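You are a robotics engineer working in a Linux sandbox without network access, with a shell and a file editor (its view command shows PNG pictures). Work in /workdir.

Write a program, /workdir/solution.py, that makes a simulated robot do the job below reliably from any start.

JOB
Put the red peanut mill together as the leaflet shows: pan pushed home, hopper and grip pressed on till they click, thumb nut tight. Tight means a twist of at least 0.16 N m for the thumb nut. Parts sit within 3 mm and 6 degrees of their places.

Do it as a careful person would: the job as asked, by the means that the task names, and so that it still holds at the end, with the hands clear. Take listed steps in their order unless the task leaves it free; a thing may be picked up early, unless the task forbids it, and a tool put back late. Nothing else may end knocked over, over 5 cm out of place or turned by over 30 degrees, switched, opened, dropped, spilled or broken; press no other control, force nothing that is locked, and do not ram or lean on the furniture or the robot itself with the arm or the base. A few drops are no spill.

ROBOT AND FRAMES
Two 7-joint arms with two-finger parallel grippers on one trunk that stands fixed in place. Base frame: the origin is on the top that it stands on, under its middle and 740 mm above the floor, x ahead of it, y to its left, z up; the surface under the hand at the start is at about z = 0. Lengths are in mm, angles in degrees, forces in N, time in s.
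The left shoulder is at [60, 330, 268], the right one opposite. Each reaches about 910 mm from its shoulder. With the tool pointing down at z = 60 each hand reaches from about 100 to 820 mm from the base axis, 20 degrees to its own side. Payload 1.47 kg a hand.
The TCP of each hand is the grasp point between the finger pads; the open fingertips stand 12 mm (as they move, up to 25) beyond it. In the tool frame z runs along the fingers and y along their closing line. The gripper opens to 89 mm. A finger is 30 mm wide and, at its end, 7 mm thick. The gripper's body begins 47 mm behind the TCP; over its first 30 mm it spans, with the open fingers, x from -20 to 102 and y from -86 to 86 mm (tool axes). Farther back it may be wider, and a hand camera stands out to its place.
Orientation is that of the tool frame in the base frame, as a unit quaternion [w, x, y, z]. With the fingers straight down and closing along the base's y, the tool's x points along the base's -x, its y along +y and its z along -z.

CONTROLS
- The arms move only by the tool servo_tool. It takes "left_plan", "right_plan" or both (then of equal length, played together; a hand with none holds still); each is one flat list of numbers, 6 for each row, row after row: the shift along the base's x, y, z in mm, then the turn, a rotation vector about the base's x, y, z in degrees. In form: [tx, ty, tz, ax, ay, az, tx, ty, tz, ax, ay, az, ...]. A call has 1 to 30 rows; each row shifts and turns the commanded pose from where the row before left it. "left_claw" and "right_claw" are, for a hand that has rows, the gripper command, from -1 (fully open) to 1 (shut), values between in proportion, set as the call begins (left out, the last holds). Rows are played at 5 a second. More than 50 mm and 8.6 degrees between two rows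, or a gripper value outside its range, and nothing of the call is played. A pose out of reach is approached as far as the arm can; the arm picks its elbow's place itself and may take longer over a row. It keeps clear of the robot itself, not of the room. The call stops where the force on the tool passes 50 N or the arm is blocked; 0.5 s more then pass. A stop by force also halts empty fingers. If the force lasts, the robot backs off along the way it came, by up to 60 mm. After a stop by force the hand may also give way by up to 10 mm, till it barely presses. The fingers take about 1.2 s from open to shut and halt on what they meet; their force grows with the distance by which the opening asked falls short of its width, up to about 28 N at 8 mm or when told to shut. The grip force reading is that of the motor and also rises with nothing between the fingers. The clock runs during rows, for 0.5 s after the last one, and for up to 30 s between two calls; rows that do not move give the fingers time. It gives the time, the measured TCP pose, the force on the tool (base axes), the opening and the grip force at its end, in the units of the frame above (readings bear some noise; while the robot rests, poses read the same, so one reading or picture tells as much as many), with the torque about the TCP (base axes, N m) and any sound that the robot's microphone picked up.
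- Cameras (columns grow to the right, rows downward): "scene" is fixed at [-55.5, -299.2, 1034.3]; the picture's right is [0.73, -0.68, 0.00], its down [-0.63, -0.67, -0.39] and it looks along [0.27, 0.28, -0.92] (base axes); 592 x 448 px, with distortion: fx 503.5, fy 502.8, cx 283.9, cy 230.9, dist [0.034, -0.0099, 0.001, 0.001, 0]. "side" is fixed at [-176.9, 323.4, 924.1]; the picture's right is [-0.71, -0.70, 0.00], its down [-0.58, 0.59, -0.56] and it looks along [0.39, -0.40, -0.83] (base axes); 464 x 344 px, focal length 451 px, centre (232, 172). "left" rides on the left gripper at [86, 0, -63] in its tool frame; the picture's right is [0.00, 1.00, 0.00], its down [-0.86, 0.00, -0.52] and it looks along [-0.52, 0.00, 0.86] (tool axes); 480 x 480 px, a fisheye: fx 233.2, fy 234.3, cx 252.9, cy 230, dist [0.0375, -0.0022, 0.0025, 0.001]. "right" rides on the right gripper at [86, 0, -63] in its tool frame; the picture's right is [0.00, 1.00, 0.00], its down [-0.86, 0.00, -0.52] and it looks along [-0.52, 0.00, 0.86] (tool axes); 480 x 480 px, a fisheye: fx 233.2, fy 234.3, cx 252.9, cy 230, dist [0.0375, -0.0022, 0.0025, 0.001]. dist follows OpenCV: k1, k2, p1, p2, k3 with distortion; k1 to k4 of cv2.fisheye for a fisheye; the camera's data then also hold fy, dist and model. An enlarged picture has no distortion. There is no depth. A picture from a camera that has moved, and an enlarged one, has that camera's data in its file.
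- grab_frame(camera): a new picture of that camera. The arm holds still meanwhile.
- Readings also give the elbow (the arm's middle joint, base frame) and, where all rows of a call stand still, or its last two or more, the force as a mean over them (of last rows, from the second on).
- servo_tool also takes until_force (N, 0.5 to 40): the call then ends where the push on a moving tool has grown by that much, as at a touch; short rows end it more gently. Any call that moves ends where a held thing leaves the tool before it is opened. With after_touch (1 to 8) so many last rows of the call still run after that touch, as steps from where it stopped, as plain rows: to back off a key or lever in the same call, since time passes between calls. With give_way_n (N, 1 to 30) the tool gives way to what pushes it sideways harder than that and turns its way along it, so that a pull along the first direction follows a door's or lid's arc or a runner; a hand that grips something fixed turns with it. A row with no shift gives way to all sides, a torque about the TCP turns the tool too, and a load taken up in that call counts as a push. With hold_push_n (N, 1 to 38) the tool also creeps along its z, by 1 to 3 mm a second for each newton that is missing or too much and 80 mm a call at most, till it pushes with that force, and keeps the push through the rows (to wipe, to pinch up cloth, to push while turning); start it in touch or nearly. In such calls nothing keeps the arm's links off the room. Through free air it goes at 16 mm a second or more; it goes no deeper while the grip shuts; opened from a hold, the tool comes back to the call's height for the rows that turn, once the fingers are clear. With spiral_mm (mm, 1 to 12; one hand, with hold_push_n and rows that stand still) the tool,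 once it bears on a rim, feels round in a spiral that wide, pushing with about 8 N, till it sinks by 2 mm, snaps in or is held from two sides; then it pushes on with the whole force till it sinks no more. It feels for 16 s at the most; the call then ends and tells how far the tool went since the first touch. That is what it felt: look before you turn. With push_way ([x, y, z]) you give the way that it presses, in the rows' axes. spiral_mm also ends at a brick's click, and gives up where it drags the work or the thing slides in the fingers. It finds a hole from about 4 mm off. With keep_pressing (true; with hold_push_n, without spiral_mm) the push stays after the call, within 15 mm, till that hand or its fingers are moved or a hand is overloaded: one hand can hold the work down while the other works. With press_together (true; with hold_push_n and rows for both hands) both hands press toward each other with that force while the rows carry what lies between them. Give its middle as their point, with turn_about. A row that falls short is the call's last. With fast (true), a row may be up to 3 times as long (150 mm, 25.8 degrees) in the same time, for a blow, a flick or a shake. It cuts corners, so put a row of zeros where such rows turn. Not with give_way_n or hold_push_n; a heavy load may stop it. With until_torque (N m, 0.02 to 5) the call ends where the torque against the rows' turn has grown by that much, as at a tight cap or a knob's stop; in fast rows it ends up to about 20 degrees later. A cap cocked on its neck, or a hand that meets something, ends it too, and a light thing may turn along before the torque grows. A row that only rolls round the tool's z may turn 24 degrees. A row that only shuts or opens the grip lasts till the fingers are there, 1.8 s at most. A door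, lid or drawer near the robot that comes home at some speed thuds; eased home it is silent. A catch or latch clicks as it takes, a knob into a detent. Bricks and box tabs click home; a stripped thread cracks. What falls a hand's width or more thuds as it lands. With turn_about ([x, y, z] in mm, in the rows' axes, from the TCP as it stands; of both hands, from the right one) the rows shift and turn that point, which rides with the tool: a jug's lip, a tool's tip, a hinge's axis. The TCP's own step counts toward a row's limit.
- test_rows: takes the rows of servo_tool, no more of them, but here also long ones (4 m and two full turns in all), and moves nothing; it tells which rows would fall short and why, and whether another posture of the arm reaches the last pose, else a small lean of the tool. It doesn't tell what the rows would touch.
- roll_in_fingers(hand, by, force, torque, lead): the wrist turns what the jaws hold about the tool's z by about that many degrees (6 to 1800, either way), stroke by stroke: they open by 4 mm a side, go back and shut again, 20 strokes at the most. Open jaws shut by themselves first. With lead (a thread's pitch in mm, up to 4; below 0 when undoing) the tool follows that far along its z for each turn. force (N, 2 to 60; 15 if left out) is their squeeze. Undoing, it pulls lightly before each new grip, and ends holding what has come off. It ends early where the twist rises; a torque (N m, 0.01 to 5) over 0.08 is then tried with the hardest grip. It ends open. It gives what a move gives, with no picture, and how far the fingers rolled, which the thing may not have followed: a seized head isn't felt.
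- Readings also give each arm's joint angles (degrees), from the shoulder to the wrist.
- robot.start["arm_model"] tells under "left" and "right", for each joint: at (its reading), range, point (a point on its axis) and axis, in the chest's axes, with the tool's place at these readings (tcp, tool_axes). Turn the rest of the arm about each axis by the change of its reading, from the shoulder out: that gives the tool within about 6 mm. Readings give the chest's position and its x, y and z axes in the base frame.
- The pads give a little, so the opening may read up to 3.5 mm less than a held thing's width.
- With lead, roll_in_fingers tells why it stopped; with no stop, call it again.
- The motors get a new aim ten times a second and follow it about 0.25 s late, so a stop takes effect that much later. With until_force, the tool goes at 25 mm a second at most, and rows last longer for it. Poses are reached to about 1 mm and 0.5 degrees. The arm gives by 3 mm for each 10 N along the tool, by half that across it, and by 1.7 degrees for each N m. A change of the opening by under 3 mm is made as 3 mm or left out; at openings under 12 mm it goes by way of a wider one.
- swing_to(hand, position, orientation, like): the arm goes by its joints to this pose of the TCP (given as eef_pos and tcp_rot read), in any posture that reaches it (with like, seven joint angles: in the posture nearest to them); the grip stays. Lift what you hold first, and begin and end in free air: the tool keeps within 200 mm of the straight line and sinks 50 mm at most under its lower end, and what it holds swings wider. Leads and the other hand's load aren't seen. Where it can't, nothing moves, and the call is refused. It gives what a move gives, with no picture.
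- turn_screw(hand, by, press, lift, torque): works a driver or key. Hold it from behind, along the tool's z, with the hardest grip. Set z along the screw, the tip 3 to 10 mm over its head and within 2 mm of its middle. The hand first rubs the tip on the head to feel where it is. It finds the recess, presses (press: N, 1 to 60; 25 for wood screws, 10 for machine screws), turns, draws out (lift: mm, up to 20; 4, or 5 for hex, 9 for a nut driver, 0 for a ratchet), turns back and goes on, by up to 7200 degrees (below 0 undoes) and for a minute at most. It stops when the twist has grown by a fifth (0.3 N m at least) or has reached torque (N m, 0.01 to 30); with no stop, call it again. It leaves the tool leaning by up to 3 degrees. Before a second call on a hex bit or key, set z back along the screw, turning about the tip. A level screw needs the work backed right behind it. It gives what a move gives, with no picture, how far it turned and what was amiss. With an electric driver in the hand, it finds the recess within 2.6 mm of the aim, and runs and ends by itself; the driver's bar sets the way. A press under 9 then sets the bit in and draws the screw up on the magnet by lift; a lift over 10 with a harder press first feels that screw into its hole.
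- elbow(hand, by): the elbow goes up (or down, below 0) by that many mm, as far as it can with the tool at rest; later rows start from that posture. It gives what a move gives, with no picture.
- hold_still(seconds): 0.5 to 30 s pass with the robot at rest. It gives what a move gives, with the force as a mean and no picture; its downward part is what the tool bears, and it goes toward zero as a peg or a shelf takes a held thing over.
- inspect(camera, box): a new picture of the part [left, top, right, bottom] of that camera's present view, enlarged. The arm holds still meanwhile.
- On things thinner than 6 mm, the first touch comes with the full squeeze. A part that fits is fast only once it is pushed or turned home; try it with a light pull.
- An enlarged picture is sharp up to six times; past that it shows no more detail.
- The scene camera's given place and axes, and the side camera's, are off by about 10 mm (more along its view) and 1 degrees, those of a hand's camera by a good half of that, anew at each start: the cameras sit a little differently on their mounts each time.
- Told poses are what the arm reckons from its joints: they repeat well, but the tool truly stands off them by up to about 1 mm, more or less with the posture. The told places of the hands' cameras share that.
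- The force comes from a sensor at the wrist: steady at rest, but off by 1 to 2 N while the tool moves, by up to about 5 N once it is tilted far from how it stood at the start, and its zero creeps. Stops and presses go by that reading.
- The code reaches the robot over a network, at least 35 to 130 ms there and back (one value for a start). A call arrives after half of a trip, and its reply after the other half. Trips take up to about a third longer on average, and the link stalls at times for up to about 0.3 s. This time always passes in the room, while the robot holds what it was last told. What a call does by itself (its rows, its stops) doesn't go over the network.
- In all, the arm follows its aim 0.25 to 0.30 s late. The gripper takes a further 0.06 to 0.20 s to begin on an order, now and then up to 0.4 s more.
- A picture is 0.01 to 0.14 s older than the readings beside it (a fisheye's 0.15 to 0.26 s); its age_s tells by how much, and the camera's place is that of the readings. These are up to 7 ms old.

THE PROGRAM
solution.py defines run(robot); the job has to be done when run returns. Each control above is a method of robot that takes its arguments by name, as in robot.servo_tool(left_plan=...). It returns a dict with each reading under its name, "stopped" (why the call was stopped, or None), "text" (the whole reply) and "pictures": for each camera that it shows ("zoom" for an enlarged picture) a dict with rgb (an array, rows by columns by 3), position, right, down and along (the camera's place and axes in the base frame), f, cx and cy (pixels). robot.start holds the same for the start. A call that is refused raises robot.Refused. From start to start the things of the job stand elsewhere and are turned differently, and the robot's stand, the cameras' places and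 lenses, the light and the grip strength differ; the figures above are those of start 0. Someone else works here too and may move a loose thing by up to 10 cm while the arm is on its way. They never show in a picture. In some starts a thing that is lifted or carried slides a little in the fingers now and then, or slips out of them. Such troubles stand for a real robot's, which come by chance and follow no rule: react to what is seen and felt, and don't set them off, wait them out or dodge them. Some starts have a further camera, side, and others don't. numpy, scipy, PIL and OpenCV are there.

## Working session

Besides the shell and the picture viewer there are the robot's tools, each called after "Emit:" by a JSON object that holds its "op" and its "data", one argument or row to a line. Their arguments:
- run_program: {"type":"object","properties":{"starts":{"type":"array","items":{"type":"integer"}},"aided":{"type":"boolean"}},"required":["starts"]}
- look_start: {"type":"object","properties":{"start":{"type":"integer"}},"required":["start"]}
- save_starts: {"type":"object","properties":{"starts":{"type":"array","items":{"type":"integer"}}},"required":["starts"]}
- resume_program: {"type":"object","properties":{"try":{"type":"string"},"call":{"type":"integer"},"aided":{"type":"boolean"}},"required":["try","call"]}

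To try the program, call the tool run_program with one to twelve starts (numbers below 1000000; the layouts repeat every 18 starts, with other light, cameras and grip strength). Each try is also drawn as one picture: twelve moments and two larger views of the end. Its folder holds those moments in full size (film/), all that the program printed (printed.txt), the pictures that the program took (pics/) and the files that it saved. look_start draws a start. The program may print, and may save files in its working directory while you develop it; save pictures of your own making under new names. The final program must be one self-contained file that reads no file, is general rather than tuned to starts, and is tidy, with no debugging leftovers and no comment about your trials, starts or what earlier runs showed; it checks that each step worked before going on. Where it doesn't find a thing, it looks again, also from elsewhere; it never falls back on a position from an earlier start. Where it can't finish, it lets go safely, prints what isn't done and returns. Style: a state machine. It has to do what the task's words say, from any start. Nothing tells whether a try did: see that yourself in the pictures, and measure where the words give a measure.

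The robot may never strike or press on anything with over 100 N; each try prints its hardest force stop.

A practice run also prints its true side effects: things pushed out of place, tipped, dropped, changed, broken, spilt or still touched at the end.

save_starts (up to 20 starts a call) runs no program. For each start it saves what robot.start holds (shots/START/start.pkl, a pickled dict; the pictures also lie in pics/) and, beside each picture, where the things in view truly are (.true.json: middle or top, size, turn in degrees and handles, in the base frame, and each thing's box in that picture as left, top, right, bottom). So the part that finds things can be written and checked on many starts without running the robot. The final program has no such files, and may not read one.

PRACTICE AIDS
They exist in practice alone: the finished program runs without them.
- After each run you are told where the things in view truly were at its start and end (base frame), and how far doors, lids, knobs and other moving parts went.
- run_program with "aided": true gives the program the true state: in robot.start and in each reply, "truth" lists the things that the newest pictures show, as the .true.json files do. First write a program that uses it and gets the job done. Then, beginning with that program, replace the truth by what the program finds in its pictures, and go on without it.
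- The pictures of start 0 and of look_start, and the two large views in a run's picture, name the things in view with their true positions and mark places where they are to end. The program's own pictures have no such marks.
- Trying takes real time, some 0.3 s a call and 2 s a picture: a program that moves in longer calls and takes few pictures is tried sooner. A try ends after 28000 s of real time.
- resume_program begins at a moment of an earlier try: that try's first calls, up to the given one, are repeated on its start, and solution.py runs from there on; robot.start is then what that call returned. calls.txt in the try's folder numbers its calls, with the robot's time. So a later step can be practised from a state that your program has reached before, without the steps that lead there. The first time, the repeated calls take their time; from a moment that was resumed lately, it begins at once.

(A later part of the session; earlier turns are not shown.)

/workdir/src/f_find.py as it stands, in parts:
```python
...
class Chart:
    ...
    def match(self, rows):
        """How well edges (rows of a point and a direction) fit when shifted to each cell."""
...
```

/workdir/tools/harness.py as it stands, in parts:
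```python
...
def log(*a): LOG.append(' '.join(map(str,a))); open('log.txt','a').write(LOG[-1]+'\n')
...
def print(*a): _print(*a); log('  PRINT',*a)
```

```bash
cd /workdir; cut -c1-190 runs/031_start13/log.txt | grep -v "^   > .*p \[" | grep -v "confirm\|TROUBLE\|recover (" | sed 's/ (sim.*//' | head -300
```

```text
742 hopper tug
   begin left cost 0.8 w59 yaw -135 lean 0 at [ 0.   0.  58.4] q [59, -18, -7, 129, -2, 68, 4]
   ease 755 -1.8:0.2 0.5:0.2 1.3:0.2 3.4:0.2
757 hopper carry
757 hopper set_down
   begin left cost 24.3 to [-190.3   -5.7   43. ] tilt 105 q [2, 24, 3, 113, 20, 115, -165]
   measure 764 hopper [0.49, 0.59] n547 [ 0.3 -2.6 -0.5] [3. 1. 0.] 
   ease 770 -11.9:0.5 -7.6:0.3 -6.4:0.1 -4.2:0.3 -2.8:0.3/F3,1
   examine 780 hopper [0.72, 0.5] n525 [290.3 213.2  38.2] tilt 91 yaw 106 
      -> True truth ([290.0, 214.0, 38.0], 'tilt', 90, 'yaw', 105.0, 'at', 780)
780 hopper pick
   begin right cost 3.3 w59 yaw 135 lean 60 at [ 6.  -6.  46.9] q [87, 16, -12, 113, -37, 42, 87]
793 hopper carry
   begin right cost 1.4 to [ 0.  0. 74.] tilt 0 q [33, 19, -2, 104, 44, 102, 41]
   measure 802 hopper [0.66, 0.64] n352 [ 0.3 -0.9  0.5] [-0.2 -0.4 -0. ] [0.54/321 [0.7 0.6 0.3]] [0.55/962 [ 0.4 -0.6  0. ]]
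802 hopper insert
   measure 806 hopper [0.64, 0.76] n392 [-0.1 -0.1 -0.1] [-0.3  0.3 -0. ] [0.54/431 [0.2 0.1 0.5]] [0.53/579 [-0.2 -0.7  0.6]]
   ease 816 -15.3:0.5 -13.9:0.4 -12.0:0.4 -9.6:0.5 -8.6:0.2 -5.5:0.3 -4.0:0.2 -2.4:0.1/F2,2 -2.3:0.2/F6,2
818 hopper verify
   verify 821 hopper [0.74, 0.79] n520 [-0.2 -0.1  1.5] [0.  0.1 0. ] [0.52/257 [0.4 0.5 0.2]] [0.52/601 [-0.4 -0.4  0.6]]
821 hopper press
   begin left cost 0.1 (46, 0) q [59, -18, -7, 129, -2, 68, 4]
   ease 838 -0.8:0.3 -0.0:0.1 0.3:0.2/F1,1 0.6:0.8/F6,2 0.7:1.1/F10,2 1.6:1.4/F13,2 0.9:1.8/F18,3 2.2:1.4/F23,4
841 hopper verify
   verify 843 hopper [0.81] n270 [0.1 0.3 0.5] [-0.   0.1  0. ] [0.52/583 [-1.2 -0.9  0.7]]
843 cover pick
   begin left cost 18.3 w59 yaw 120 lean 30 at [ 4.5 -7.7 27.5] q [43, 13, -12, 112, -11, 83, -25]
  PRINT cover, pick: the cover isn't in the left hand
856 cover seek
   examine 868 cover [0.71, 0.74] n675 [421.7 171.6  18. ] tilt 0 yaw -0 
      -> True truth ([422.0, 173.0, 17.0], 'tilt', 0, 'yaw', 176.0, 'at', 868)
868 cover pick
   begin left cost 18.3 w59 yaw 120 lean 30 at [ 4.5 -7.7 27.5] q [42, 13, -11, 112, -11, 83, -25]
878 cover carry
878 cover set_down
   begin left cost 18.8 to [-189.5   29.2   29.5] tilt 90 q [56, 24, -18, 107, -15, 106, 158]
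   measure 888 cover [0.51, 0.14] n530 [-0.  -0.  -0.2] [ 0.2 -0.2  0.2] 
   ease 894 -12.4:0.3 -7.6:0.3 -5.7:0.2 -4.6:0.4 -3.8:0.3/F4,0
  ## OVER cover
   examine 906 cover [0.62, 0.64] n705 [346.7 208.3  37.7] tilt 90 yaw -150 
      -> True truth ([347.0, 209.0, 37.0], 'tilt', 90, 'yaw', 30.0, 'at', 906)
906 cover pick
   begin left cost 3.5 w59 yaw -60 lean -60 at [ 4.7 -8.2 31.3] q [44, -1, -10, 127, -13, 82, -20]
  ## DROP lift cover [346.1 207.8 165.3] tilt 90
  PRINT cover, pick: the cover isn't in the left hand
920 cover seek
   examine 932 cover [0.61, 0.65] n964 [369.2 165.9  17.5] tilt 180 yaw -180 
      -> True truth ([370.0, 167.0, 17.0], 'tilt', 180, 'yaw', 64.0, 'at', 932)
932 cover pick
   begin left cost 21.9 w59 yaw -135 lean -150 at [ 1.   1.  -9.5] q [42, 6, -10, 121, -6, 83, -11]
942 cover carry
942 cover set_down
   begin left cost 18.9 to [-154.    53.5   29.5] tilt 90 q [56, 29, -18, 101, -13, 107, 158]
   measure 951 cover [0.49, 0.4] n655 [-0.3 -0.3  0.2] [ 0.   0.  -0.1] 
   ease 957 -12.3:0.7 -8.1:0.7 -5.6:0.4 -4.4:0.4 -4.1:0.9
   examine 970 cover [0.6, 0.58] n869 [362.4 190.8  38.2] tilt 94 yaw 26 
      -> True truth ([363.0, 192.0, 37.0], 'tilt', 94, 'yaw', -149.0, 'at', 970)
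970 cover pick
   begin right cost 4.8 w59 yaw -150 lean -75 at [-12.3  -7.1  28.2] q [80, 28, -12, 90, -21, 64, -40]
984 cover carry
   begin right cost 2.3 to [  0.   0. 123.] tilt 0 q [26, 20, -1, 114, 57, 101, -142]
   measure 992 cover [0.56, 0.56] n726 [-0.3 -0.  -2.1] [-0.5  0.2 -0. ] [0.50/463 [-0.2 -0.   0.8]] [0.56/971 [-0.5 -0.3  0.1]]
992 cover insert
   measure 996 cover [0.61, 0.6] n720 [ 0.2 -0.   0.1] [-0.2 -0.   0. ] [0.48/379 [ 0.2 -0.3  0.8]] [0.58/512 [-0.2 -1.   0.2]]
   ease 1009 -31.8:0.4 -29.6:0.3 -28.3:0.7 -25.9:0.6 -23.9:0.7 -21.6:0.6 -20.4:0.3 -15.8:0.3 -6.1:0.3 -4.2:0.3 -1.9:0.2 -1.8:0.3/F5,1
1011 cover verify
   verify 1014 cover [0.48, 0.59] n627 [-0.2  0.2  0.6] [ 0.4 -0.2 -0. ] [0.56/419 [0.1 0.3 1.2]] [0.52/615 [-0.2 -0.8 -0.2]]
1014 crank gauge
   gauge 1021 square [0.7, 0.69] n478 [ 1.  -1.2  0.7] [-0.1  0.  -6.4] 
   square 38.6
1021 crank pick
   begin left cost 18.9 w29 yaw 0 lean 30 at [-1.1  0.  30.9] q [88, 17, -10, 113, -36, 38, -99]
1033 crank carry
1033 crank set_down
   begin left cost 14.7 to [-180.2   46.3   80.8] tilt 120 q [-9, 40, 6, 96, 33, 128, -154]
   measure 1042 crank [0.47, 0.56] n517 [-1.8  1.   1.3] [-1.5 -2.  -0.8] 
   ease 1048 -12.3:1.6 -8.6:1.1 -6.2:0.8 -4.0:0.7 -3.8:1.0/F3,1
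  ## OVER crank
   examine 1064 crank [0.63, 0.59] n725 [371.1 244.1  21.4] tilt 1 yaw -154 
      -> True truth ([371.0, 245.0, 21.0], 'tilt', 0, 'yaw', -153.0, 'at', 1064)
   examine 1064 crank [0.63, 0.59] n725 [371.1 244.1  21.4] tilt 1 yaw -154 
      -> True truth ([371.0, 245.0, 21.0], 'tilt', 0, 'yaw', -153.0, 'at', 1064)
1064 crank gauge
   gauge 1070 square [0.56, 0.78] n446 [ 0.8 -1.   0.4] [ -0.   -0.1 -21.6] 
   square 38.4
1070 crank pick
   begin left cost 2.4 w29 yaw -165 lean 0 at [ 0.  0. 28.] q [23, -18, -11, 146, -5, 53, -123]
  PRINT crank, pick: the crank isn't in the left hand
1082 crank seek
   examine 1094 crank [0.59, 0.6] n717 [393.  260.   21.4] tilt 0 yaw -158 
      -> True truth ([393.0, 261.0, 21.0], 'tilt', 0, 'yaw', -158.0, 'at', 1094)
1094 crank gauge
   POSTURE OFF 1098 [ 67.  -2.  -6. 108. -13.  91. -38.] [54.6, -2.3, 5.8, 107.4, -12.4, 90.9, -37.9]
   gauge 1100 square [0.77, 0.56] n446 [ 1.1 -1.   0.5] [  0.   -0.1 -21.6] 
   square 38.4
1100 crank pick
   begin left cost 2.3 w29 yaw -165 lean 0 at [ 0.  0. 28.] q [20, -14, -11, 143, -4, 52, -131]
  ## DROP throw crank [364.6 206.  217.6] tilt 1
  PRINT crank, pick: the crank isn't in the left hand
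1116 crank seek
   examine 1128 crank [0.56, 0.59] n708 [471.4 260.9  21.4] tilt 0 yaw -132 
      -> True truth ([472.0, 262.0, 21.0], 'tilt', 0, 'yaw', -132.0, 'at', 1128)
1128 crank gauge
   gauge 1134 square [0.77, 0.59] n446 [ 1.2 -0.9  0.5] [  0.   -0.1 -21.6] 
   square 38.4
1134 crank pick
   begin left cost 2.2 w29 yaw -45 lean 0 at [-8.5  8.5 26.5] q [18, 1, -13, 127, 0, 52, 8]
  ## DROP tumble crank [483.8 261.6 129.8] tilt 33
  PRINT crank, pick: the crank isn't in the left hand
1149 crank seek
   examine 1164 crank [0.59, 0.55] n722 [614.5 389.   13.6] tilt 0 yaw 4 
      -> True truth ([615.0, 390.0, 13.0], 'tilt', 0, 'yaw', 5.0, 'at', 1164)
1164 crank gauge
   gauge 1170 square [0.78, 0.63] n488 [ 1.2 -0.5  0.7] [ 0.1 -0.1 23.3] 
   square 38.3
1170 crank pick
   begin left cost 2.2 w29 yaw -165 lean 0 at [ 0.  0. 28.] q [6, 14, -13, 112, 4, 54, 10]
1181 crank carry
   begin left cost 0.1 to [  0.    0.  143.3] tilt 0 q [56, -16, -4, 135, -1, 61, 12]
   measure 1187 crank [0.63, 0.47] n669 [-0.7 -0.2 -0. ] [-1.6  2.1 -0.4] [0.50/564 [-0.9 -1.2  0.8]] [0.54/839 [-0.3  0.5 -0.1]]
1187 crank insert
   measure 1191 crank [0.61, 0.59] n648 [ 0.7  0.1 -0.2] [-0.   0.2  0.1] [0.48/541 [-0.2 -0.4  0.5]] [0.54/408 [0.8 0.2 0.7]]
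   ease 1204 -24.0:0.3 -21.7:0.2 -19.9:0.1 -18.7:0.1 -16.0:0.2 -14.2:0.3 -11.5:0.4 -10.5:0.3 -6.3:0.6 -4.3:0.4 -1.9:0.4 -1.1:0.4/F3,1
   ease 1214 0.0:0.9/F-2,1 -0.1:0.8/F-2,2 -0.1:0.3/F-2,1 0.0:0.4/F-2,0 0.0:0.4/F-2,0 0.0:0.5/F-2,1 0.1:0.3/F-3,1 0.1:0.3/F-2,1 0.1:0.3/F-3,0 0.1:0.5/F-2,2
1216 crank verify
   verify 1219 crank [0.58, 0.63] n674 [-0.3  0.1  0.2] [-1.7  3.8  1.8] [0.54/688 [-0.6 -0.   1.5]] [0.49/671 [0.6 0.7 0.5]]
1219 nut pick
   begin left cost 18.5 w27 yaw -150 lean 45 at [ 5.9  3.4 33.2] q [0, -9, -15, 140, 9, 93, 13]
  PRINT nut, pick: the nut isn't in the left hand
1232 nut seek
   examine 1244 nut [0.53, 0.63] n534 [262.9 392.7   9.8] tilt 180 yaw 180 
      -> True truth ([262.0, 394.0, 8.0], 'tilt', 180, 'yaw', 10.0, 'at', 1244)
1244 nut pick
   begin left cost 5.3 w27 yaw 165 lean -150 at [  0.4  -0.1 -13.9] q [-1, -20, -15, 147, -4, 82, 3]
1254 nut carry
1254 nut set_down
   begin left cost 2.9 to [-144.8   42.4   18. ] tilt 165 q [39, -11, -10, 137, -2, 69, 1]
   measure 1262 nut [0.58, 0.31] n340 [-1.3 -2.7 -1.5] [-0.8  0.9  0.1] 
   ease 1268 -12.7:0.6 -9.0:0.7 -6.4:0.6 -4.3:0.8/F1,1 -3.8:1.2/F4,2
  ## OVER nut
   examine 1280 nut [0.62, 0.6] n531 [357.7 166.8  17.4] tilt 180 yaw 180 
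      -> True truth ([358.0, 167.0, 16.0], 'tilt', 180, 'yaw', -41.0, 'at', 1280)
1280 nut pick
   begin left cost 26.0 w27 yaw -120 lean -165 at [ -3.   -5.2 -12.8] q [43, -9, -10, 136, -9, 67, -22]
  ## DROP lift nut [357.2 166.1 145.7] tilt 180
  PRINT nut, pick: the nut isn't in the left hand
1294 nut seek
   examine 1306 nut [0.71, 0.74] n341 [304.4 157.3  17.2] tilt 0 yaw -0 
      -> True truth ([304.0, 158.0, 16.0], 'tilt', 0, 'yaw', -107.0, 'at', 1306)
1306 nut pick
   begin right cost 1.4 w27 yaw -120 lean 0 at [ 0.   0.  27.1] q [68, 18, -6, 105, 3, 57, 1]
  ## DROP throw nut [302.2  99.7 231.2] tilt 0
  PRINT nut, pick: the nut isn't in the right hand
1327 nut seek
   examine 1340 nut [0.78, 0.68] n342 [303.2 153.1  17.4] tilt 0 yaw -0 
      -> True truth ([303.0, 154.0, 16.0], 'tilt', 0, 'yaw', -91.0, 'at', 1340)
1340 nut pick
   begin right cost 1.3 w27 yaw -120 lean 0 at [ 0.   0.  27.1] q [68, 17, -6, 107, 2, 57, 2]
1354 nut carry
   begin right cost 0.1 to [  0.   0. 163.] tilt 0 q [63, -7, -7, 126, -1, 61, 1]
   crank [0.49, 0.57] n426 [-0.1  0.2  0.3] [-1.4  3.7  1.7]
   measure 1360 nut [0.59, 0.5] n367 [ 0.1  0.  -2.3] [-0.3  0.6  0. ] [0.55/896 [-0.4  1.3  1.3]] [0.55/1121 [-0.6  0.4 -0.3]]
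1360 nut insert
   crank [0.51, 0.55] n373 [0.1 0.1 0.2] [-1.1  3.5  1.8]
   measure 1364 nut [0.58, 0.51] n364 [-0.2  0.   0.1] [-0.1 -0.5 -0. ] [0.56/786 [0.4 0.3 0.8]] [0.54/731 [ 0.3  0.1 -0.1]]
   ease 1369 -5.8:0.6 -4.2:0.3 -2.0:0.6 -0.3:0.3
   > 1370 roll_in_fingers ['fingers rolled: 1050.0', 'strokes: 7']
   > 1371 roll_in_fingers ['fingers rolled: 910.0', 'strokes: 6']
   > 1372 roll_in_fingers ['fingers rolled: 309.0', 'strokes: 4', 'stopped: the twist at the wrist rose to the torque asked for']
1374 nut verify
   crank [0.55, 0.55] n535 [0.  0.4 0.2] [0.1 3.  1.9]
   verify 1377 nut [0.67, 0.62] n363 [ 0.4 -0.  -0.1] [-0.2 -0.3 -0. ] [0.51/916 [ 0.3 -0.7  1.3]] [0.52/804 [0.3 0.4 0.4]]
1377 grip pick
   begin left cost 3.9 w29 yaw -165 lean -45 at [-18.4  -4.9  36.2] q [80, 42, -17, 75, -30, 62, -70]
  ## DROP lift grip [ 435.1 -238.2  150.6] tilt 81
  PRINT grip, pick: the grip isn't in the left hand
1393 grip seek
   examine 1411 grip [0.62, 0.66] n416 [ 470.  -263.4   14.4] tilt 84 yaw -19 
      -> True truth ([470.0, -265.0, 14.0], 'tilt', 83, 'yaw', 103.0, 'at', 1411)
1411 grip pick
   begin right cost 3.2 w29 yaw 180 lean -60 at [-20.8   0.   30.9] q [18, 14, -11, 108, 5, 81, 4]
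  ## DROP throw grip [ 438.5 -212.   211.5] tilt 84
  PRINT grip, pick: the grip isn't in the right hand
1429 grip seek
   examine 1441 grip [0.08] n110 [ 402.1 -451.3   29. ] tilt 84 yaw -74 
      -> False truth ([690.0, -153.0, 17.0], 'tilt', 83, 'yaw', -63.0, 'at', 1441)
   examine 1447 grip [0.41, 0.05] n379 [501.7  50.8  22. ] tilt 77 yaw 141 
      -> False truth ([690.0, -153.0, 17.0], 'tilt', 83, 'yaw', -63.0, 'at', 1447)
   examine 1453 grip [0.14] n205 [486.4  15.7  19.4] tilt 77 yaw -175 
      -> False truth ([690.0, -153.0, 17.0], 'tilt', 83, 'yaw', -63.0, 'at', 1453)
   examine 1459 grip [0.04, 0.13] n412 [ 248.5 -326.8   33.1] tilt 2 yaw 0 
      -> False truth ([690.0, -153.0, 17.0], 'tilt', 83, 'yaw', -63.0, 'at', 1459)
   examine 1474 grip [0.2, 0.22] n382 [326.5  74.8  74. ] tilt 14 yaw -4 
      -> False truth ([690.0, -153.0, 17.0], 'tilt', 83, 'yaw', -63.0, 'at', 1474)
   examine 1480 grip [0.21, 0.41] n320 [247.5  56.1  60.8] tilt 76 yaw 86 
      -> False truth ([690.0, -153.0, 17.0], 'tilt', 83, 'yaw', -63.0, 'at', 1480)
1480 grip take_stock
   examine 1518 grip [0.1, 0.22] n338 [-16.3 363.4  40.3] tilt 80 yaw 171 
      -> False truth ([690.0, -153.0, 17.0], 'tilt', 83, 'yaw', -63.0, 'at', 1518)
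   examine 1528 grip [0.05] n127 [410.6 556.6  23.3] tilt 85 yaw -105 
      -> False truth ([690.0, -153.0, 17.0], 'tilt', 83, 'yaw', -63.0, 'at', 1528)
   examine 1534 grip [0.13, 0.46] n399 [244.8  79.6  36.6] tilt 75 yaw -76 
      -> False truth ([690.0, -153.0, 17.0], 'tilt', 83, 'yaw', -63.0, 'at', 1534)
   examine 1541 grip [0.15, 0.51] n390 [227.8  16.2  28.9] tilt 74 yaw -178 
      -> False truth ([690.0, -153.0, 17.0], 'tilt', 83, 'yaw', -63.0, 'at', 1541)
   examine 1548 grip [0.23, 0.16] n280 [302.7  78.4  21.4] tilt 89 yaw 63 
      -> False truth ([690.0, -153.0, 17.0], 'tilt', 83, 'yaw', -63.0, 'at', 1548)
   examine 1555 grip [0.08, 0.26] n290 [365.  -95.9  11.2] tilt 93 yaw 98 
      -> False truth ([690.0, -153.0, 17.0], 'tilt', 83, 'yaw', -63.0, 'at', 1555)
  PRINT grip, take_stock: it wasn't found
1555 grip seek
1555 grip take_stock
   POSTURE OFF 1583 [101. -60. -18. 106. -10. 108. -16.] [9.2, -45.7, 0.7, 103.0, 29.9, 120.7, -73.7]
   examine 1597 grip [0.07, 0.16] n402 [-110.1  399.5   29.3] tilt 97 yaw -180 
      -> False truth ([690.0, -153.0, 17.0], 'tilt', 83, 'yaw', -63.0, 'at', 1597)
   examine 1607 grip [0.35, 0.11] n326 [236.    7.4  28.9] tilt 112 yaw 89 
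      -> False truth ([690.0, -153.0, 17.0], 'tilt', 83, 'yaw', -63.0, 'at', 1607)
   examine 1614 grip [0.14, 0.07] n274 [364.4 -84.7  13. ] tilt 93 yaw 169 
      -> False truth ([690.0, -153.0, 17.0], 'tilt', 83, 'yaw', -63.0, 'at', 1614)
   examine 1620 grip [0.05] n163 [405.2 564.3  30.4] tilt 83 yaw -91 
      -> False truth ([690.0, -153.0, 17.0], 'tilt', 83, 'yaw', -63.0, 'at', 1620)
   examine 1627 grip [0.12, 0.46] n401 [244.6  79.7  38.1] tilt 75 yaw -77 
      -> False truth ([690.0, -153.0, 17.0], 'tilt', 83, 'yaw', -63.0, 'at', 1627)
   examine 1633 grip [0.27, 0.16] n376 [299.2  81.8  24.3] tilt 89 yaw 10 
      -> False truth ([690.0, -153.0, 17.0], 'tilt', 83, 'yaw', -63.0, 'at', 1633)
   examine 1640 grip [0.42, 0.16] n279 [362.6 -92.7   6.7] tilt 111 yaw -90 
      -> False truth ([690.0, -153.0, 17.0], 'tilt', 83, 'yaw', -63.0, 'at', 1640)
   examine 1646 grip [0.15, 0.13] n410 [ 375.1 -131.    28.1] tilt 14 yaw -0 
      -> False truth ([690.0, -153.0, 17.0], 'tilt', 83, 'yaw', -63.0, 'at', 1646)
  PRINT grip, take_stock: it wasn't found
1646 grip seek
1646 grip take_stock
   POSTURE OFF 1674 [101. -60. -18. 106. -10. 108. -16.] [9.5, -45.5, 0.6, 102.6, 29.8, 121.0, -73.5]
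   examine 1688 grip [0.1, 0.16] n376 [-28.6 344.6  44.6] tilt 14 yaw 1 
      -> False truth ([690.0, -153.0, 17.0], 'tilt', 83, 'yaw', -63.0, 'at', 1688)
   POSTURE OFF 1690 [-61. -53. -28.  99. -10. 113. -66.] [-30.9, 42.6, -157.0, 93.1, 39.0, 139.5, -147.5]
      -> False truth ([690.0, -153.0, 17.0], 'tilt', 83, 'yaw', -63.0, 'at', 1690)
      -> False truth ([690.0, -153.0, 17.0], 'tilt', 83, 'yaw', -63.0, 'at', 1690)
      -> False truth ([690.0, -153.0, 17.0], 'tilt', 83, 'yaw', -63.0, 'at', 1690)
   examine 1702 grip [0.09, 0.54] n316 [ 384.2 -129.8   12.4] tilt 130 yaw -6 
      -> False truth ([690.0, -153.0, 17.0], 'tilt', 83, 'yaw', -63.0, 'at', 1702)
   examine 1702 grip [0.09, 0.54] n316 [ 384.2 -129.8   12.4] tilt 130 yaw -6 
      -> False truth ([690.0, -153.0, 17.0], 'tilt', 83, 'yaw', -63.0, 'at', 1702)
      -> False truth ([690.0, -153.0, 17.0], 'tilt', 83, 'yaw', -63.0, 'at', 1703)
   examine 1709 grip [0.4, 0.14] n300 [362.6 -92.7   8.1] tilt 110 yaw -75 
      -> False truth ([690.0, -153.0, 17.0], 'tilt', 83, 'yaw', -63.0, 'at', 1709)
   examine 1715 grip [0.1, 0.29] n326 [ 389.2 -122.1   16.3] tilt 67 yaw -84 
      -> False truth ([690.0, -153.0, 17.0], 'tilt', 83, 'yaw', -63.0, 'at', 1715)
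  PRINT grip, take_stock: it wasn't found
1715 grip seek
1715 grip take_stock
   examine 1746 grip [0.03, 0.02] n370 [ 23.7 561.6  30.4] tilt 92 yaw 29 
      -> False truth ([690.0, -153.0, 17.0], 'tilt', 83, 'yaw', -63.0, 'at', 1746)
   examine 1752 grip [0.06, 0.28] n310 [361.3 -89.6  13.6] tilt 73 yaw 89 
      -> False truth ([690.0, -153.0, 17.0], 'tilt', 83, 'yaw', -63.0, 'at', 1752)
   examine 1762 grip [0.15, 0.07] n369 [70.6 12.5 13.1] tilt 70 yaw -175 
      -> False truth ([690.0, -153.0, 17.0], 'tilt', 83, 'yaw', -63.0, 'at', 1762)
   examine 1769 grip [0.17, 0.18] n289 [249.6  55.4  56.4] tilt 7 yaw 0 
      -> False truth ([690.0, -153.0, 17.0], 'tilt', 83, 'yaw', -63.0, 'at', 1769)
   examine 1777 grip [0.54, 0.28] n222 [237.1  16.1  17.7] tilt 121 yaw -10 
      -> True truth ([690.0, -153.0, 17.0], 'tilt', 83, 'yaw', -63.0, 'at', 1777)
1777 grip pick
1777 grip nudge
  PRINT grip, nudge: no way was found
1777 grip seek
   POSTURE OFF 1788 [ 88. -59. -12. 101.  10. 120. -18.] [36.1, -50.5, -8.5, 97.3, 26.0, 133.0, -55.9]
   examine 1792 grip [0.06] n199 [-22.4  90.1  25.9] tilt 4 yaw -0 
      -> False truth ([690.0, -153.0, 17.0], 'tilt', 83, 'yaw', -63.0, 'at', 1792)
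   examine 1802 grip [0.24, 0.22] n287 [242.4  13.2  48.8] tilt 79 yaw 164 
      -> False truth ([690.0, -153.0, 17.0], 'tilt', 83, 'yaw', -63.0, 'at', 1802)
   examine 1819 grip [0.4, 0.18] n439 [ 497.3 -117.9   33.7] tilt 87 yaw -172 
      -> False truth ([690.0, -153.0, 17.0], 'tilt', 83, 'yaw', -63.0, 'at', 1819)
   examine 1819 grip [0.4, 0.18] n439 [ 497.3 -117.9   33.7] tilt 87 yaw -172 
      -> False truth ([690.0, -153.0, 17.0], 'tilt', 83, 'yaw', -63.0, 'at', 1819)
   examine 1825 grip [0.22] n107 [393.7 -83.1  22.9] tilt 90 yaw -57 
      -> False truth ([690.0, -153.0, 17.0], 'tilt', 83, 'yaw', -63.0, 'at', 1825)
   examine 1840 grip [0.1, 0.23] n286 [264.8  80.9  60.9] tilt 88 yaw 17 
      -> False truth ([690.0, -153.0, 17.0], 'tilt', 83, 'yaw', -63.0, 'at', 1840)
   examine 1846 grip [0.19, 0.39] n322 [247.4  56.1  61.1] tilt 76 yaw 104 
      -> False truth ([690.0, -153.0, 17.0], 'tilt', 83, 'yaw', -63.0, 'at', 1846)
1846 grip take_stock
   examine 1884 grip [0.1, 0.09] n449 [-77.7 374.4  30.3] tilt 82 yaw -84 
      -> False truth ([690.0, -153.0, 17.0], 'tilt', 83, 'yaw', -63.0, 'at', 1884)
   examine 1890 grip [0.11, 0.23] n299 [ 379.8 -163.4   24.5] tilt 90 yaw 63 
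      -> False truth ([690.0, -153.0, 17.0], 'tilt', 83, 'yaw', -63.0, 'at', 1890)
   examine 1899 grip [0.03, 0.03] n447 [364.3 560.2  12.5] tilt 100 yaw 3 
      -> False truth ([690.0, -153.0, 17.0], 'tilt', 83, 'yaw', -63.0, 'at', 1899)
   examine 1909 grip [0.2, 0.19] n283 [230.2  45.4  25. ] tilt 85 yaw -1 
      -> False truth ([690.0, -153.0, 17.0], 'tilt', 83, 'yaw', -63.0, 'at', 1909)
   examine 1917 grip [0.18, 0.32] n336 [232.2  13.2  31.8] tilt 94 yaw 6 
      -> False truth ([690.0, -153.0, 17.0], 'tilt', 83, 'yaw', -63.0, 'at', 1917)
   POSTURE OFF 1920 [-11.   3. -18. 123.  -9.  73. -25.] [2.2, 3.3, -31.5, 122.7, -8.3, 72.8, -25.8]
   examine 1925 grip [0.02] n109 [396.8 582.3  14.2] tilt 95 yaw 107 
      -> False truth ([690.0, -153.0, 17.0], 'tilt', 83, 'yaw', -63.0, 'at', 1925)
   examine 1931 grip [0.36, 0.12] n405 [ 362.7 -128.    24.3] tilt 82 yaw -77 
      -> False truth ([690.0, -153.0, 17.0], 'tilt', 83, 'yaw', -63.0, 'at', 1931)
   examine 1937 grip [0.2, 0.37] n198 [ 388.9 -136.3    6.8] tilt 68 yaw -102 
      -> False truth ([690.0, -153.0, 17.0], 'tilt', 83, 'yaw', -63.0, 'at', 1937)
   examine 1943 grip [0.18, 0.11] n387 [113.5 370.7  30.4] tilt 88 yaw 87 
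      -> False truth ([690.0, -153.0, 17.0], 'tilt', 83, 'yaw', -63.0, 'at', 1943)
```

View /workdir/runs/031_start13/film.png

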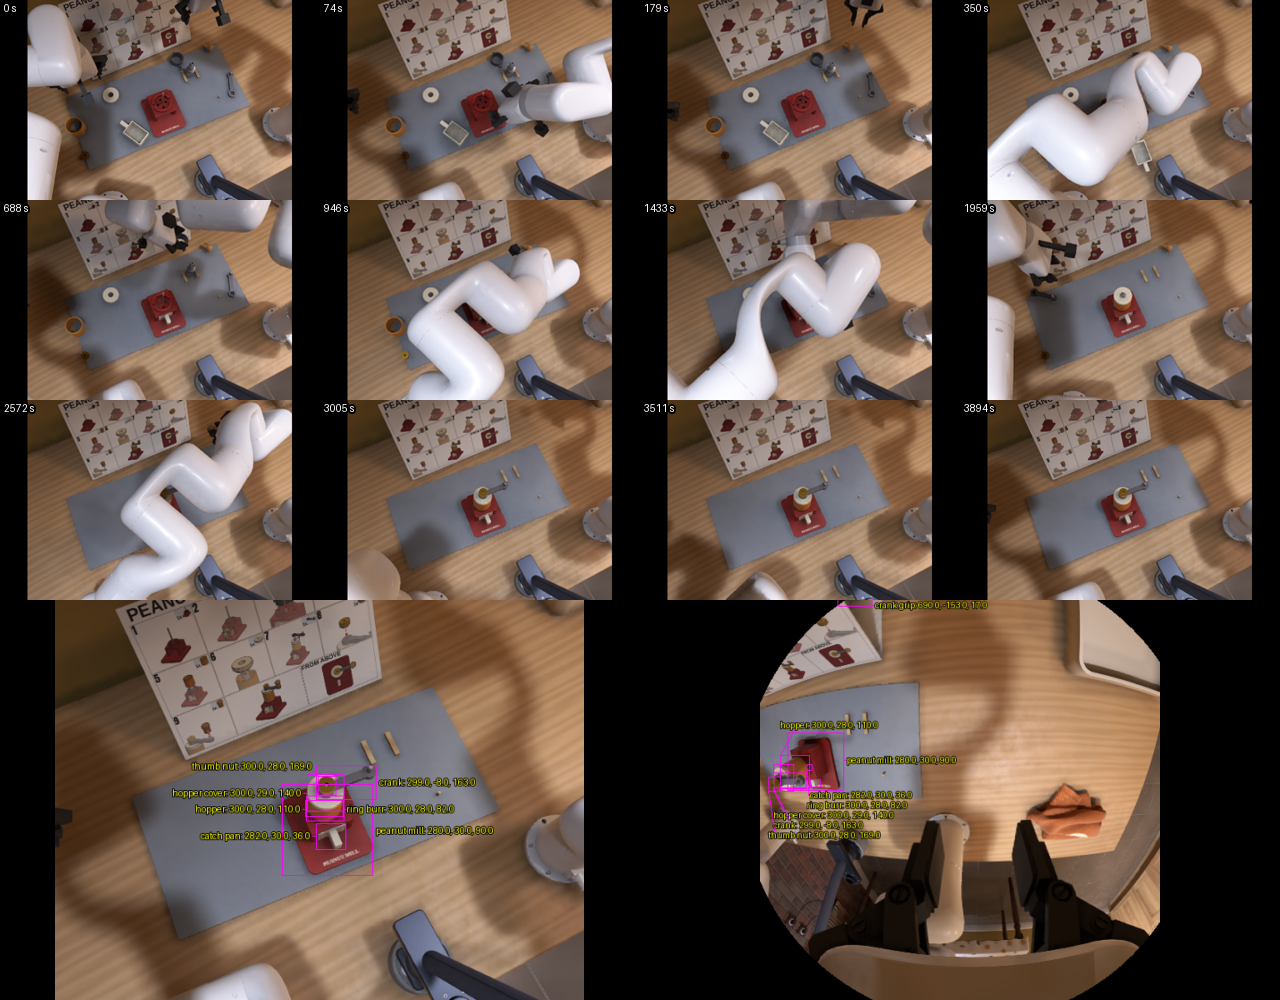

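```bash
cd /workdir && tail -2 runs/031_start13/log.txt | cut -c1-900; python3 - <<'E'
import re,glob,collections
rows=collections.defaultdict(list)
for f in glob.glob('runs/02[4-9]_*/log.txt')+glob.glob('runs/03*/log.txt'):
    L=open(f).read().split('\n')
    for i,l in enumerate(L):
        m=re.match(r'   examine (\d+) (\w+) \[(.*?)\] n(\d+)',l)
        if m and not('031' in f and int(m[1])>1430):
            s=eval('['+m[3]+']'); rows[m[2]].append((round(sum(s)/len(s),2),min(s),int(m[4]),f[5:-8].replace('start',''),int(m[1])))
for n,r in rows.items(): print(n,len(r),sorted(r)[:7])
q=[eval(m) for f in glob.glob('runs/0[23]*/log.txt') for m in re.findall(r'begin .* q (\[.*\])',open(f).read())]
print(len(q),sorted(x[1] for x in q)[:20])
E
grep -h "POSTURE OFF\|REFUSED" runs/02[5-9]*/log.txt runs/03*/log.txt | cut -c1-150 | awk '!s[$4 $5 $6]++' | head -40
```

```text
truth {'mill': ([280.0, 30.0, 90.0], 'tilt', 0, 'yaw', -94.0, 'at', 2273), 'pan': ([282.0, 30.0, 36.0], 'tilt', 0, 'yaw', -94.0, 'at', 2273), 'burr': ([300.0, 28.0, 82.0], 'tilt', 0, 'yaw', 86.0, 'at', 2273), 'auger': ([300.0, 29.0, 116.0], 'tilt', 0, 'yaw', -2.0, 'at', 2273), 'cover': ([300.0, 29.0, 140.0], 'tilt', 0, 'yaw', -120.0, 'at', 2273), 'crank': ([299.0, -8.0, 163.0], 'tilt', 3, 'yaw', -93.0, 'at', 2273), 'hopper': ([300.0, 28.0, 110.0], 'tilt', 0, 'yaw', 81.0, 'at', 2273), 'nut': ([300.0, 28.0, 169.0], 'tilt', 0, 'yaw', 101.0, 'at', 2273), 'grip': ([690.0, -153.0, 17.0], 'tilt', 83, 'yaw', -63.0, 'at', 2273)}
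end 2273 sim 3893.8 real 3782 {'pan': 5, 'burr': 3, 'auger': 3, 'hopper': 3, 'cover': 2, 'crank': 3, 'nut': 3, 'grip': 10} mill [299.8  28.5   8. ] -94.7
pan 29 [(0.27, 0.26, 323, '030_4', 233), (0.54, 0.51, 1024, '026_33', 67), (0.55, 0.54, 1013, '028_26', 132), (0.57, 0.57, 1011, '030_13', 69), (0.57, 0.57, 1015, '030_13', 179), (0.57, 0.57, 1030, '028_26', 69), (0.57, 0.57, 1032, '026_26', 69)]
hopper 15 [(0.6, 0.54, 538, '030_13', 644), (0.61, 0.5, 525, '031_13', 780), (0.65, 0.55, 434, '030_13', 671), (0.65, 0.63, 594, '026_33', 73), (0.66, 0.65, 595, '026_26', 75), (0.66, 0.65, 595, '028_26', 75), (0.68, 0.65, 594, '030_13', 75)]
cover 16 [(0.59, 0.58, 869, '031_13', 970), (0.63, 0.61, 964, '031_13', 932), (0.63, 0.62, 705, '031_13', 906), (0.68, 0.62, 673, '026_27', 79), (0.69, 0.67, 674, '026_33', 79), (0.7, 0.68, 674, '026_26', 81), (0.7, 0.69, 674, '028_26', 81)]
crank 28 [(0.15, 0.14, 706, '028_34', 96), (0.17, 0.17, 657, '026_34', 96), (0.2, 0.17, 534, '028_34', 108), (0.21, 0.19, 727, '028_34', 102), (0.21, 0.21, 749, '026_34', 102), (0.26, 0.21, 398, '028_26', 417), (0.28, 0.14, 318, '026_34', 108)]
burr 18 [(0.57, 0.53, 929, '028_34', 114), (0.6, 0.57, 920, '028_19', 89), (0.6, 0.58, 929, '025_3', 93), (0.61, 0.54, 944, '026_26', 222), (0.61, 0.57, 937, '025_8', 92), (0.62, 0.53, 935, '028_26', 94), (0.62, 0.53, 937, '026_26', 94)]
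auger 58 [(0.12, 0.09, 194, '024_1', 370), (0.14, 0.1, 260, '024_1', 376), (0.14, 0.13, 331, '024_1', 320), (0.15, 0.1, 260, '024_1', 282), (0.15, 0.13, 267, '024_1', 529), (0.16, 0.14, 145, '024_1', 437), (0.17, 0.12, 144, '030_13', 563)]
nut 26 [(0.58, 0.53, 534, '031_13', 1244), (0.61, 0.57, 341, '026_33', 103), (0.61, 0.6, 531, '031_13', 1280), (0.68, 0.63, 361, '026_26', 525), (0.69, 0.64, 364, '026_26', 567), (0.69, 0.65, 340, '026_33', 438), (0.69, 0.68, 342, '030_13', 106)]
grip 13 [(0.51, 0.4, 376, '028_34', 132), (0.53, 0.46, 353, '026_34', 136), (0.56, 0.56, 364, '025_3', 118), (0.59, 0.55, 424, '026_33', 109), (0.62, 0.6, 417, '028_30', 110), (0.64, 0.62, 416, '031_13', 1411), (0.65, 0.61, 441, '028_19', 107)]
305 [-42, -37, -36, -28, -28, -28, -28, -28, -28, -28, -27, -24, -24, -24, -24, -24, -23, -23, -23, -23]
   POSTURE OFF 318 [ 32. -52. -18.  96.  -4.  99. -90.] [-0.3, -44.9, -13.7, 95.5, 16.2, 101.4, -110.0]
   POSTURE OFF 77 [ 30.   3. -12. 125. -14.  69. -36.] [16.4, 2.4, 1.0, 125.2, -14.9, 68.4, -35.2]
   POSTURE OFF 223 [ 60.  -2.  -7. 112.  -0.  70.  -7.] [44.7, -2.5, 8.0, 112.1, 0.5, 70.2, -6.9]
   POSTURE OFF 306 [ 32. -75.   9. 126.   2. 123. -40.] [57.8, -71.5, 7.0, 125.7, -2.5, 123.4, -17.0]
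   POSTURE OFF 384 [ 60.  -0.  -7. 119.  -0.  61.  91.] [47.4, -0.3, 5.5, 118.9, -0.2, 61.3, 90.6]
   POSTURE OFF 413 [ 60.  -1.  -8. 119.   1.  61.  91.] [46.0, -0.6, 6.4, 119.3, 1.0, 61.3, 90.7]
   POSTURE OFF 540 [ 59.  -1.  -8. 119.   2.  61.  89.] [43.7, -0.7, 8.0, 119.5, 2.6, 60.9, 88.7]
   POSTURE OFF 79 [ 31.   3. -12. 122. -13.  71. -35.] [18.5, 3.2, 1.0, 121.8, -14.0, 71.4, -33.9]
   REFUSED swing_to it found no way there; nothing moved [ 86.  29.  -7.  96.  -1.  34. 102.]
   POSTURE OFF 173 [ 88.   0.  -5. 130. -28.  87. -30.] [73.1, 0.1, 9.3, 130.3, -27.9, 86.7, -30.2]
   POSTURE OFF 410 [ 34.  -1. -11. 127.  -4.  83.  -6.] [19.5, -0.9, 3.5, 127.3, -3.6, 83.3, -5.6]
   POSTURE OFF 417 [ 34.   1. -11. 125.  -3.  85.  -6.] [19.5, 0.7, 3.5, 125.3, -3.5, 84.9, -5.6]
   POSTURE OFF 194 [ 82.  -2.  -6. 132. -18.  92. -20.] [70.2, -2.0, 6.3, 131.9, -18.2, 91.7, -20.3]
   POSTURE OFF 371 [ 66.  -1.  -7. 120.  -0.  61.  18.] [51.6, -1.3, 7.0, 119.7, 0.2, 61.6, 17.9]
   POSTURE OFF 441 [ -1.  -1. -14. 129.  21.  68.  37.] [11.4, -1.1, -26.2, 129.5, 20.7, 67.7, 37.1]
   POSTURE OFF 251 [ 61.  -2.  -7. 112.  -0.  70.  -6.] [46.4, -2.3, 6.3, 111.8, 0.2, 70.6, -6.9]
   POSTURE OFF 127 [ 92. -87.  -5. 134. -21.  53.  34.] [37.5, -52.2, -16.1, 104.3, -133.8, -70.1, 156.3]
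   POSTURE OFF 266 [ 34. -70.   6. 121.   8. 123. -34.] [61.0, -67.9, 3.3, 121.8, 2.1, 121.4, -11.5]
   POSTURE OFF 474 [73. 14. -6. 99.  0. 82. -4.] [64.2, 25.7, -3.1, 85.0, -7.4, 68.7, -46.5]
   POSTURE OFF 575 [ 73.   2.  -6. 116.   0.  62.  -5.] [57.6, 2.4, 9.5, 115.8, -0.3, 61.9, -4.5]
   POSTURE OFF 613 [  37.  -59.  -21.  105.    0.   90. -118.] [5.8, -49.6, -17.8, 104.1, 21.9, 95.0, -138.7]
   POSTURE OFF 194 [ 83.  -2.  -6. 132. -18.  92. -20.] [69.0, -2.2, 7.5, 132.1, -17.9, 91.4, -19.9]
   POSTURE OFF 298 [  74.  -14.   -6.  131.   14.   68. -113.] [69.3, 9.3, -3.0, 111.5, 14.9, 49.2, -55.0]
   POSTURE OFF 695 [  2.  -2. -48. 115.   8. 116.   8.] [-14.0, -2.0, -32.0, 115.0, 8.1, 115.5, 7.7]
   POSTURE OFF 1098 [ 67.  -2.  -6. 108. -13.  91. -38.] [54.6, -2.3, 5.8, 107.4, -12.4, 90.9, -37.9]
   POSTURE OFF 1583 [101. -60. -18. 106. -10. 108. -16.] [9.2, -45.7, 0.7, 103.0, 29.9, 120.7, -73.7]
   POSTURE OFF 1690 [-61. -53. -28.  99. -10. 113. -66.] [-30.9, 42.6, -157.0, 93.1, 39.0, 139.5, -147.5]
   POSTURE OFF 1788 [ 88. -59. -12. 101.  10. 120. -18.] [36.1, -50.5, -8.5, 97.3, 26.0, 133.0, -55.9]
   POSTURE OFF 1920 [-11.   3. -18. 123.  -9.  73. -25.] [2.2, 3.3, -31.5, 122.7, -8.3, 72.8, -25.8]
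   POSTURE OFF 2155 [ 55.   3.  -9. 123. -17.  67. -45.] [42.6, 2.9, 3.9, 123.1, -17.7, 67.4, -44.6]
```

```bash
cd /workdir && grep -H "examine .* \(auger\|crank\)" runs/02[5-9]_*/log.txt runs/03*/log.txt | sed 's/runs\///; s/\/log.txt: *examine//' | awk '!s[$0]++' | cut -c1-100 | sort -k3,3 -k4,4 | awk '{print}' | head -70
```

```text
030_start13 563 auger [0.12, 0.22] n144 [569.2 232.2  53.9] tilt 11 yaw -0 
025_start3 99 auger [0.22, 0.35] n287 [425.3 317.2  24.4] tilt 107 yaw -1 
030_start13 550 auger [0.38, 0.28] n165 [304.1  21.4 125.2] tilt 1 yaw -94 
026_start34 124 auger [0.45, 0.53] n422 [ 125.7 -223.6   15.1] tilt 92 yaw 33 
028_start34 412 auger [0.46, 0.53] n421 [ 125.9 -223.5   15.6] tilt 92 yaw -149 
028_start34 456 auger [0.46, 0.54] n422 [ 125.7 -224.    15. ] tilt 92 yaw 48 
026_start34 245 auger [0.47, 0.55] n422 [ 125.7 -223.7   15.1] tilt 92 yaw 46 
026_start34 270 auger [0.47, 0.55] n421 [ 125.7 -223.6   14.9] tilt 92 yaw 25 
026_start34 295 auger [0.47, 0.55] n422 [ 125.6 -223.5   15.1] tilt 92 yaw 16 
026_start34 320 auger [0.47, 0.55] n424 [ 125.9 -223.8   15. ] tilt 92 yaw 48 
028_start34 323 auger [0.47, 0.54] n422 [ 126.  -223.7   15.3] tilt 92 yaw -149 
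028_start34 368 auger [0.48, 0.54] n420 [ 125.9 -223.7   15.3] tilt 92 yaw 31 
030_start4 104 auger [0.48, 0.7] n215 [ 430.3 -213.    54. ] tilt 1 yaw -0 
030_start13 569 auger [0.49, 0.45] n417 [305.1 141.7  23.6] tilt 92 yaw -12 
025_start3 105 auger [0.5, 0.46] n216 [ 382.6 -307.9   52.9] tilt 0 yaw -0 
028_start19 95 auger [0.5, 0.59] n371 [ 285.4 -303.4   15.6] tilt 90 yaw -102 
028_start34 346 auger [0.5, 0.48] n460 [ 126.3 -223.6   15.5] tilt 92 yaw 177 
028_start34 390 auger [0.51, 0.48] n463 [ 126.  -223.5   15.4] tilt 92 yaw -172 
026_start34 257 auger [0.52, 0.48] n463 [ 126.2 -223.4   15.9] tilt 92 yaw -2 
026_start34 307 auger [0.52, 0.48] n463 [ 126.4 -223.2   15.7] tilt 92 yaw -3 
028_start34 266 auger [0.52, 0.48] n463 [ 126.2 -223.5   15.5] tilt 92 yaw 44 
026_start34 282 auger [0.53, 0.48] n462 [ 126.2 -223.4   15.9] tilt 92 yaw 18 
028_start34 120 auger [0.53, 0.5] n463 [ 126.1 -223.6   15.9] tilt 92 yaw 50 
028_start34 298 auger [0.53, 0.48] n462 [ 126.2 -223.3   15.9] tilt 92 yaw 9 
028_start34 434 auger [0.53, 0.49] n463 [ 126.1 -223.4   15.5] tilt 92 yaw -3 
030_start13 485 auger [0.55, 0.51] n203 [ 377.8 -128.6   53. ] tilt 0 yaw -0 
030_start13 512 auger [0.55, 0.56] n405 [367.5 -69.4  23.9] tilt 90 yaw 30 
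026_start27 97 auger [0.56, 0.37] n410 [ 284.7 -335.5   15.2] tilt 92 yaw 90 
026_start26 100 auger [0.57, 0.47] n214 [ 447.1 -147.7   53.6] tilt 0 yaw -0 
030_start13 100 auger [0.57, 0.56] n204 [ 376.3 -128.6   53.5] tilt 0 yaw -0 
028_start26 100 auger [0.58, 0.47] n215 [ 447.4 -147.7   54. ] tilt 0 yaw -0 
025_start8 98 auger [0.62, 0.43] n215 [ 446.9 -146.8   54.1] tilt 0 yaw -0 
026_start33 97 auger [0.64, 0.52] n215 [114.6 -98.9  45.8] tilt 0 yaw 0 
028_start30 94 auger [0.64, 0.58] n350 [ 156.9 -497.4   15.3] tilt 92 yaw 86 
026_start34 108 crank [0.14, 0.41] n318 [296.9 219.   11.9] tilt 7 yaw -1 
028_start34 96 crank [0.16, 0.14] n706 [ 127.9 -222.    13.7] tilt 11 yaw -165 
026_start34 96 crank [0.17, 0.17] n657 [ 123.8 -222.8   12.8] tilt 15 yaw -161 
026_start34 102 crank [0.22, 0.21] n749 [ 124.2 -215.1   28.2] tilt 26 yaw -166 
028_start34 108 crank [0.22, 0.17] n534 [ 119.1 -227.1    7.2] tilt 20 yaw -162 
028_start34 102 crank [0.23, 0.19] n727 [ 124.2 -217.3   25. ] tilt 23 yaw -164 
028_start34 90 crank [0.26, 0.32] n723 [ 417.1 -163.7   25.3] tilt 27 yaw -146 
026_start34 90 crank [0.27, 0.3] n720 [ 415.8 -164.7   25.3] tilt 26 yaw 34 
028_start26 417 crank [0.3, 0.21] n398 [453.2 -46.9  15.5] tilt 28 yaw 118 
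026_start27 85 crank [0.53, 0.63] n717 [274.4 214.5  21.5] tilt 0 yaw 111 
028_start26 470 crank [0.54, 0.56] n715 [440.8 -44.8  30.5] tilt 10 yaw 122 
028_start19 83 crank [0.56, 0.63] n737 [451.9 -93.7  21.4] tilt 0 yaw -82 
028_start26 429 crank [0.56, 0.54] n714 [439.2 -43.3  30.6] tilt 10 yaw 121 
031_start13 1128 crank [0.56, 0.59] n708 [471.4 260.9  21.4] tilt 0 yaw -132 
026_start33 85 crank [0.58, 0.49] n710 [335.3 -75.7  25.8] tilt 5 yaw -29 
031_start13 1094 crank [0.59, 0.6] n717 [393.  260.   21.4] tilt 0 yaw -158 
031_start13 1164 crank [0.59, 0.55] n722 [614.5 389.   13.6] tilt 0 yaw 4 
025_start3 87 crank [0.63, 0.58] n712 [ 437.2 -129.3   21.4] tilt 0 yaw 65 
026_start26 88 crank [0.63, 0.66] n727 [397.2 -84.1  30. ] tilt 0 yaw 165 
028_start26 88 crank [0.63, 0.67] n726 [397. -84.  30.] tilt 0 yaw 165 
031_start13 1064 crank [0.63, 0.59] n725 [371.1 244.1  21.4] tilt 1 yaw -154 
025_start8 86 crank [0.65, 0.67] n728 [397.  -83.1  29.7] tilt 0 yaw 165 
030_start13 87 crank [0.66, 0.65] n709 [ 267.4 -247.4   21.7] tilt 0 yaw -25 
030_start4 85 crank [0.67, 0.61] n719 [232.6 -64.4  21.6] tilt 0 yaw 7 
028_start30 82 crank [0.69, 0.68] n714 [ 375.3 -216.8   26.3] tilt 14 yaw -165 
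028_start30 491 crank [0.78, 0.75] n720 [ 362.4 -203.2   21.2] tilt 0 yaw 172 
```

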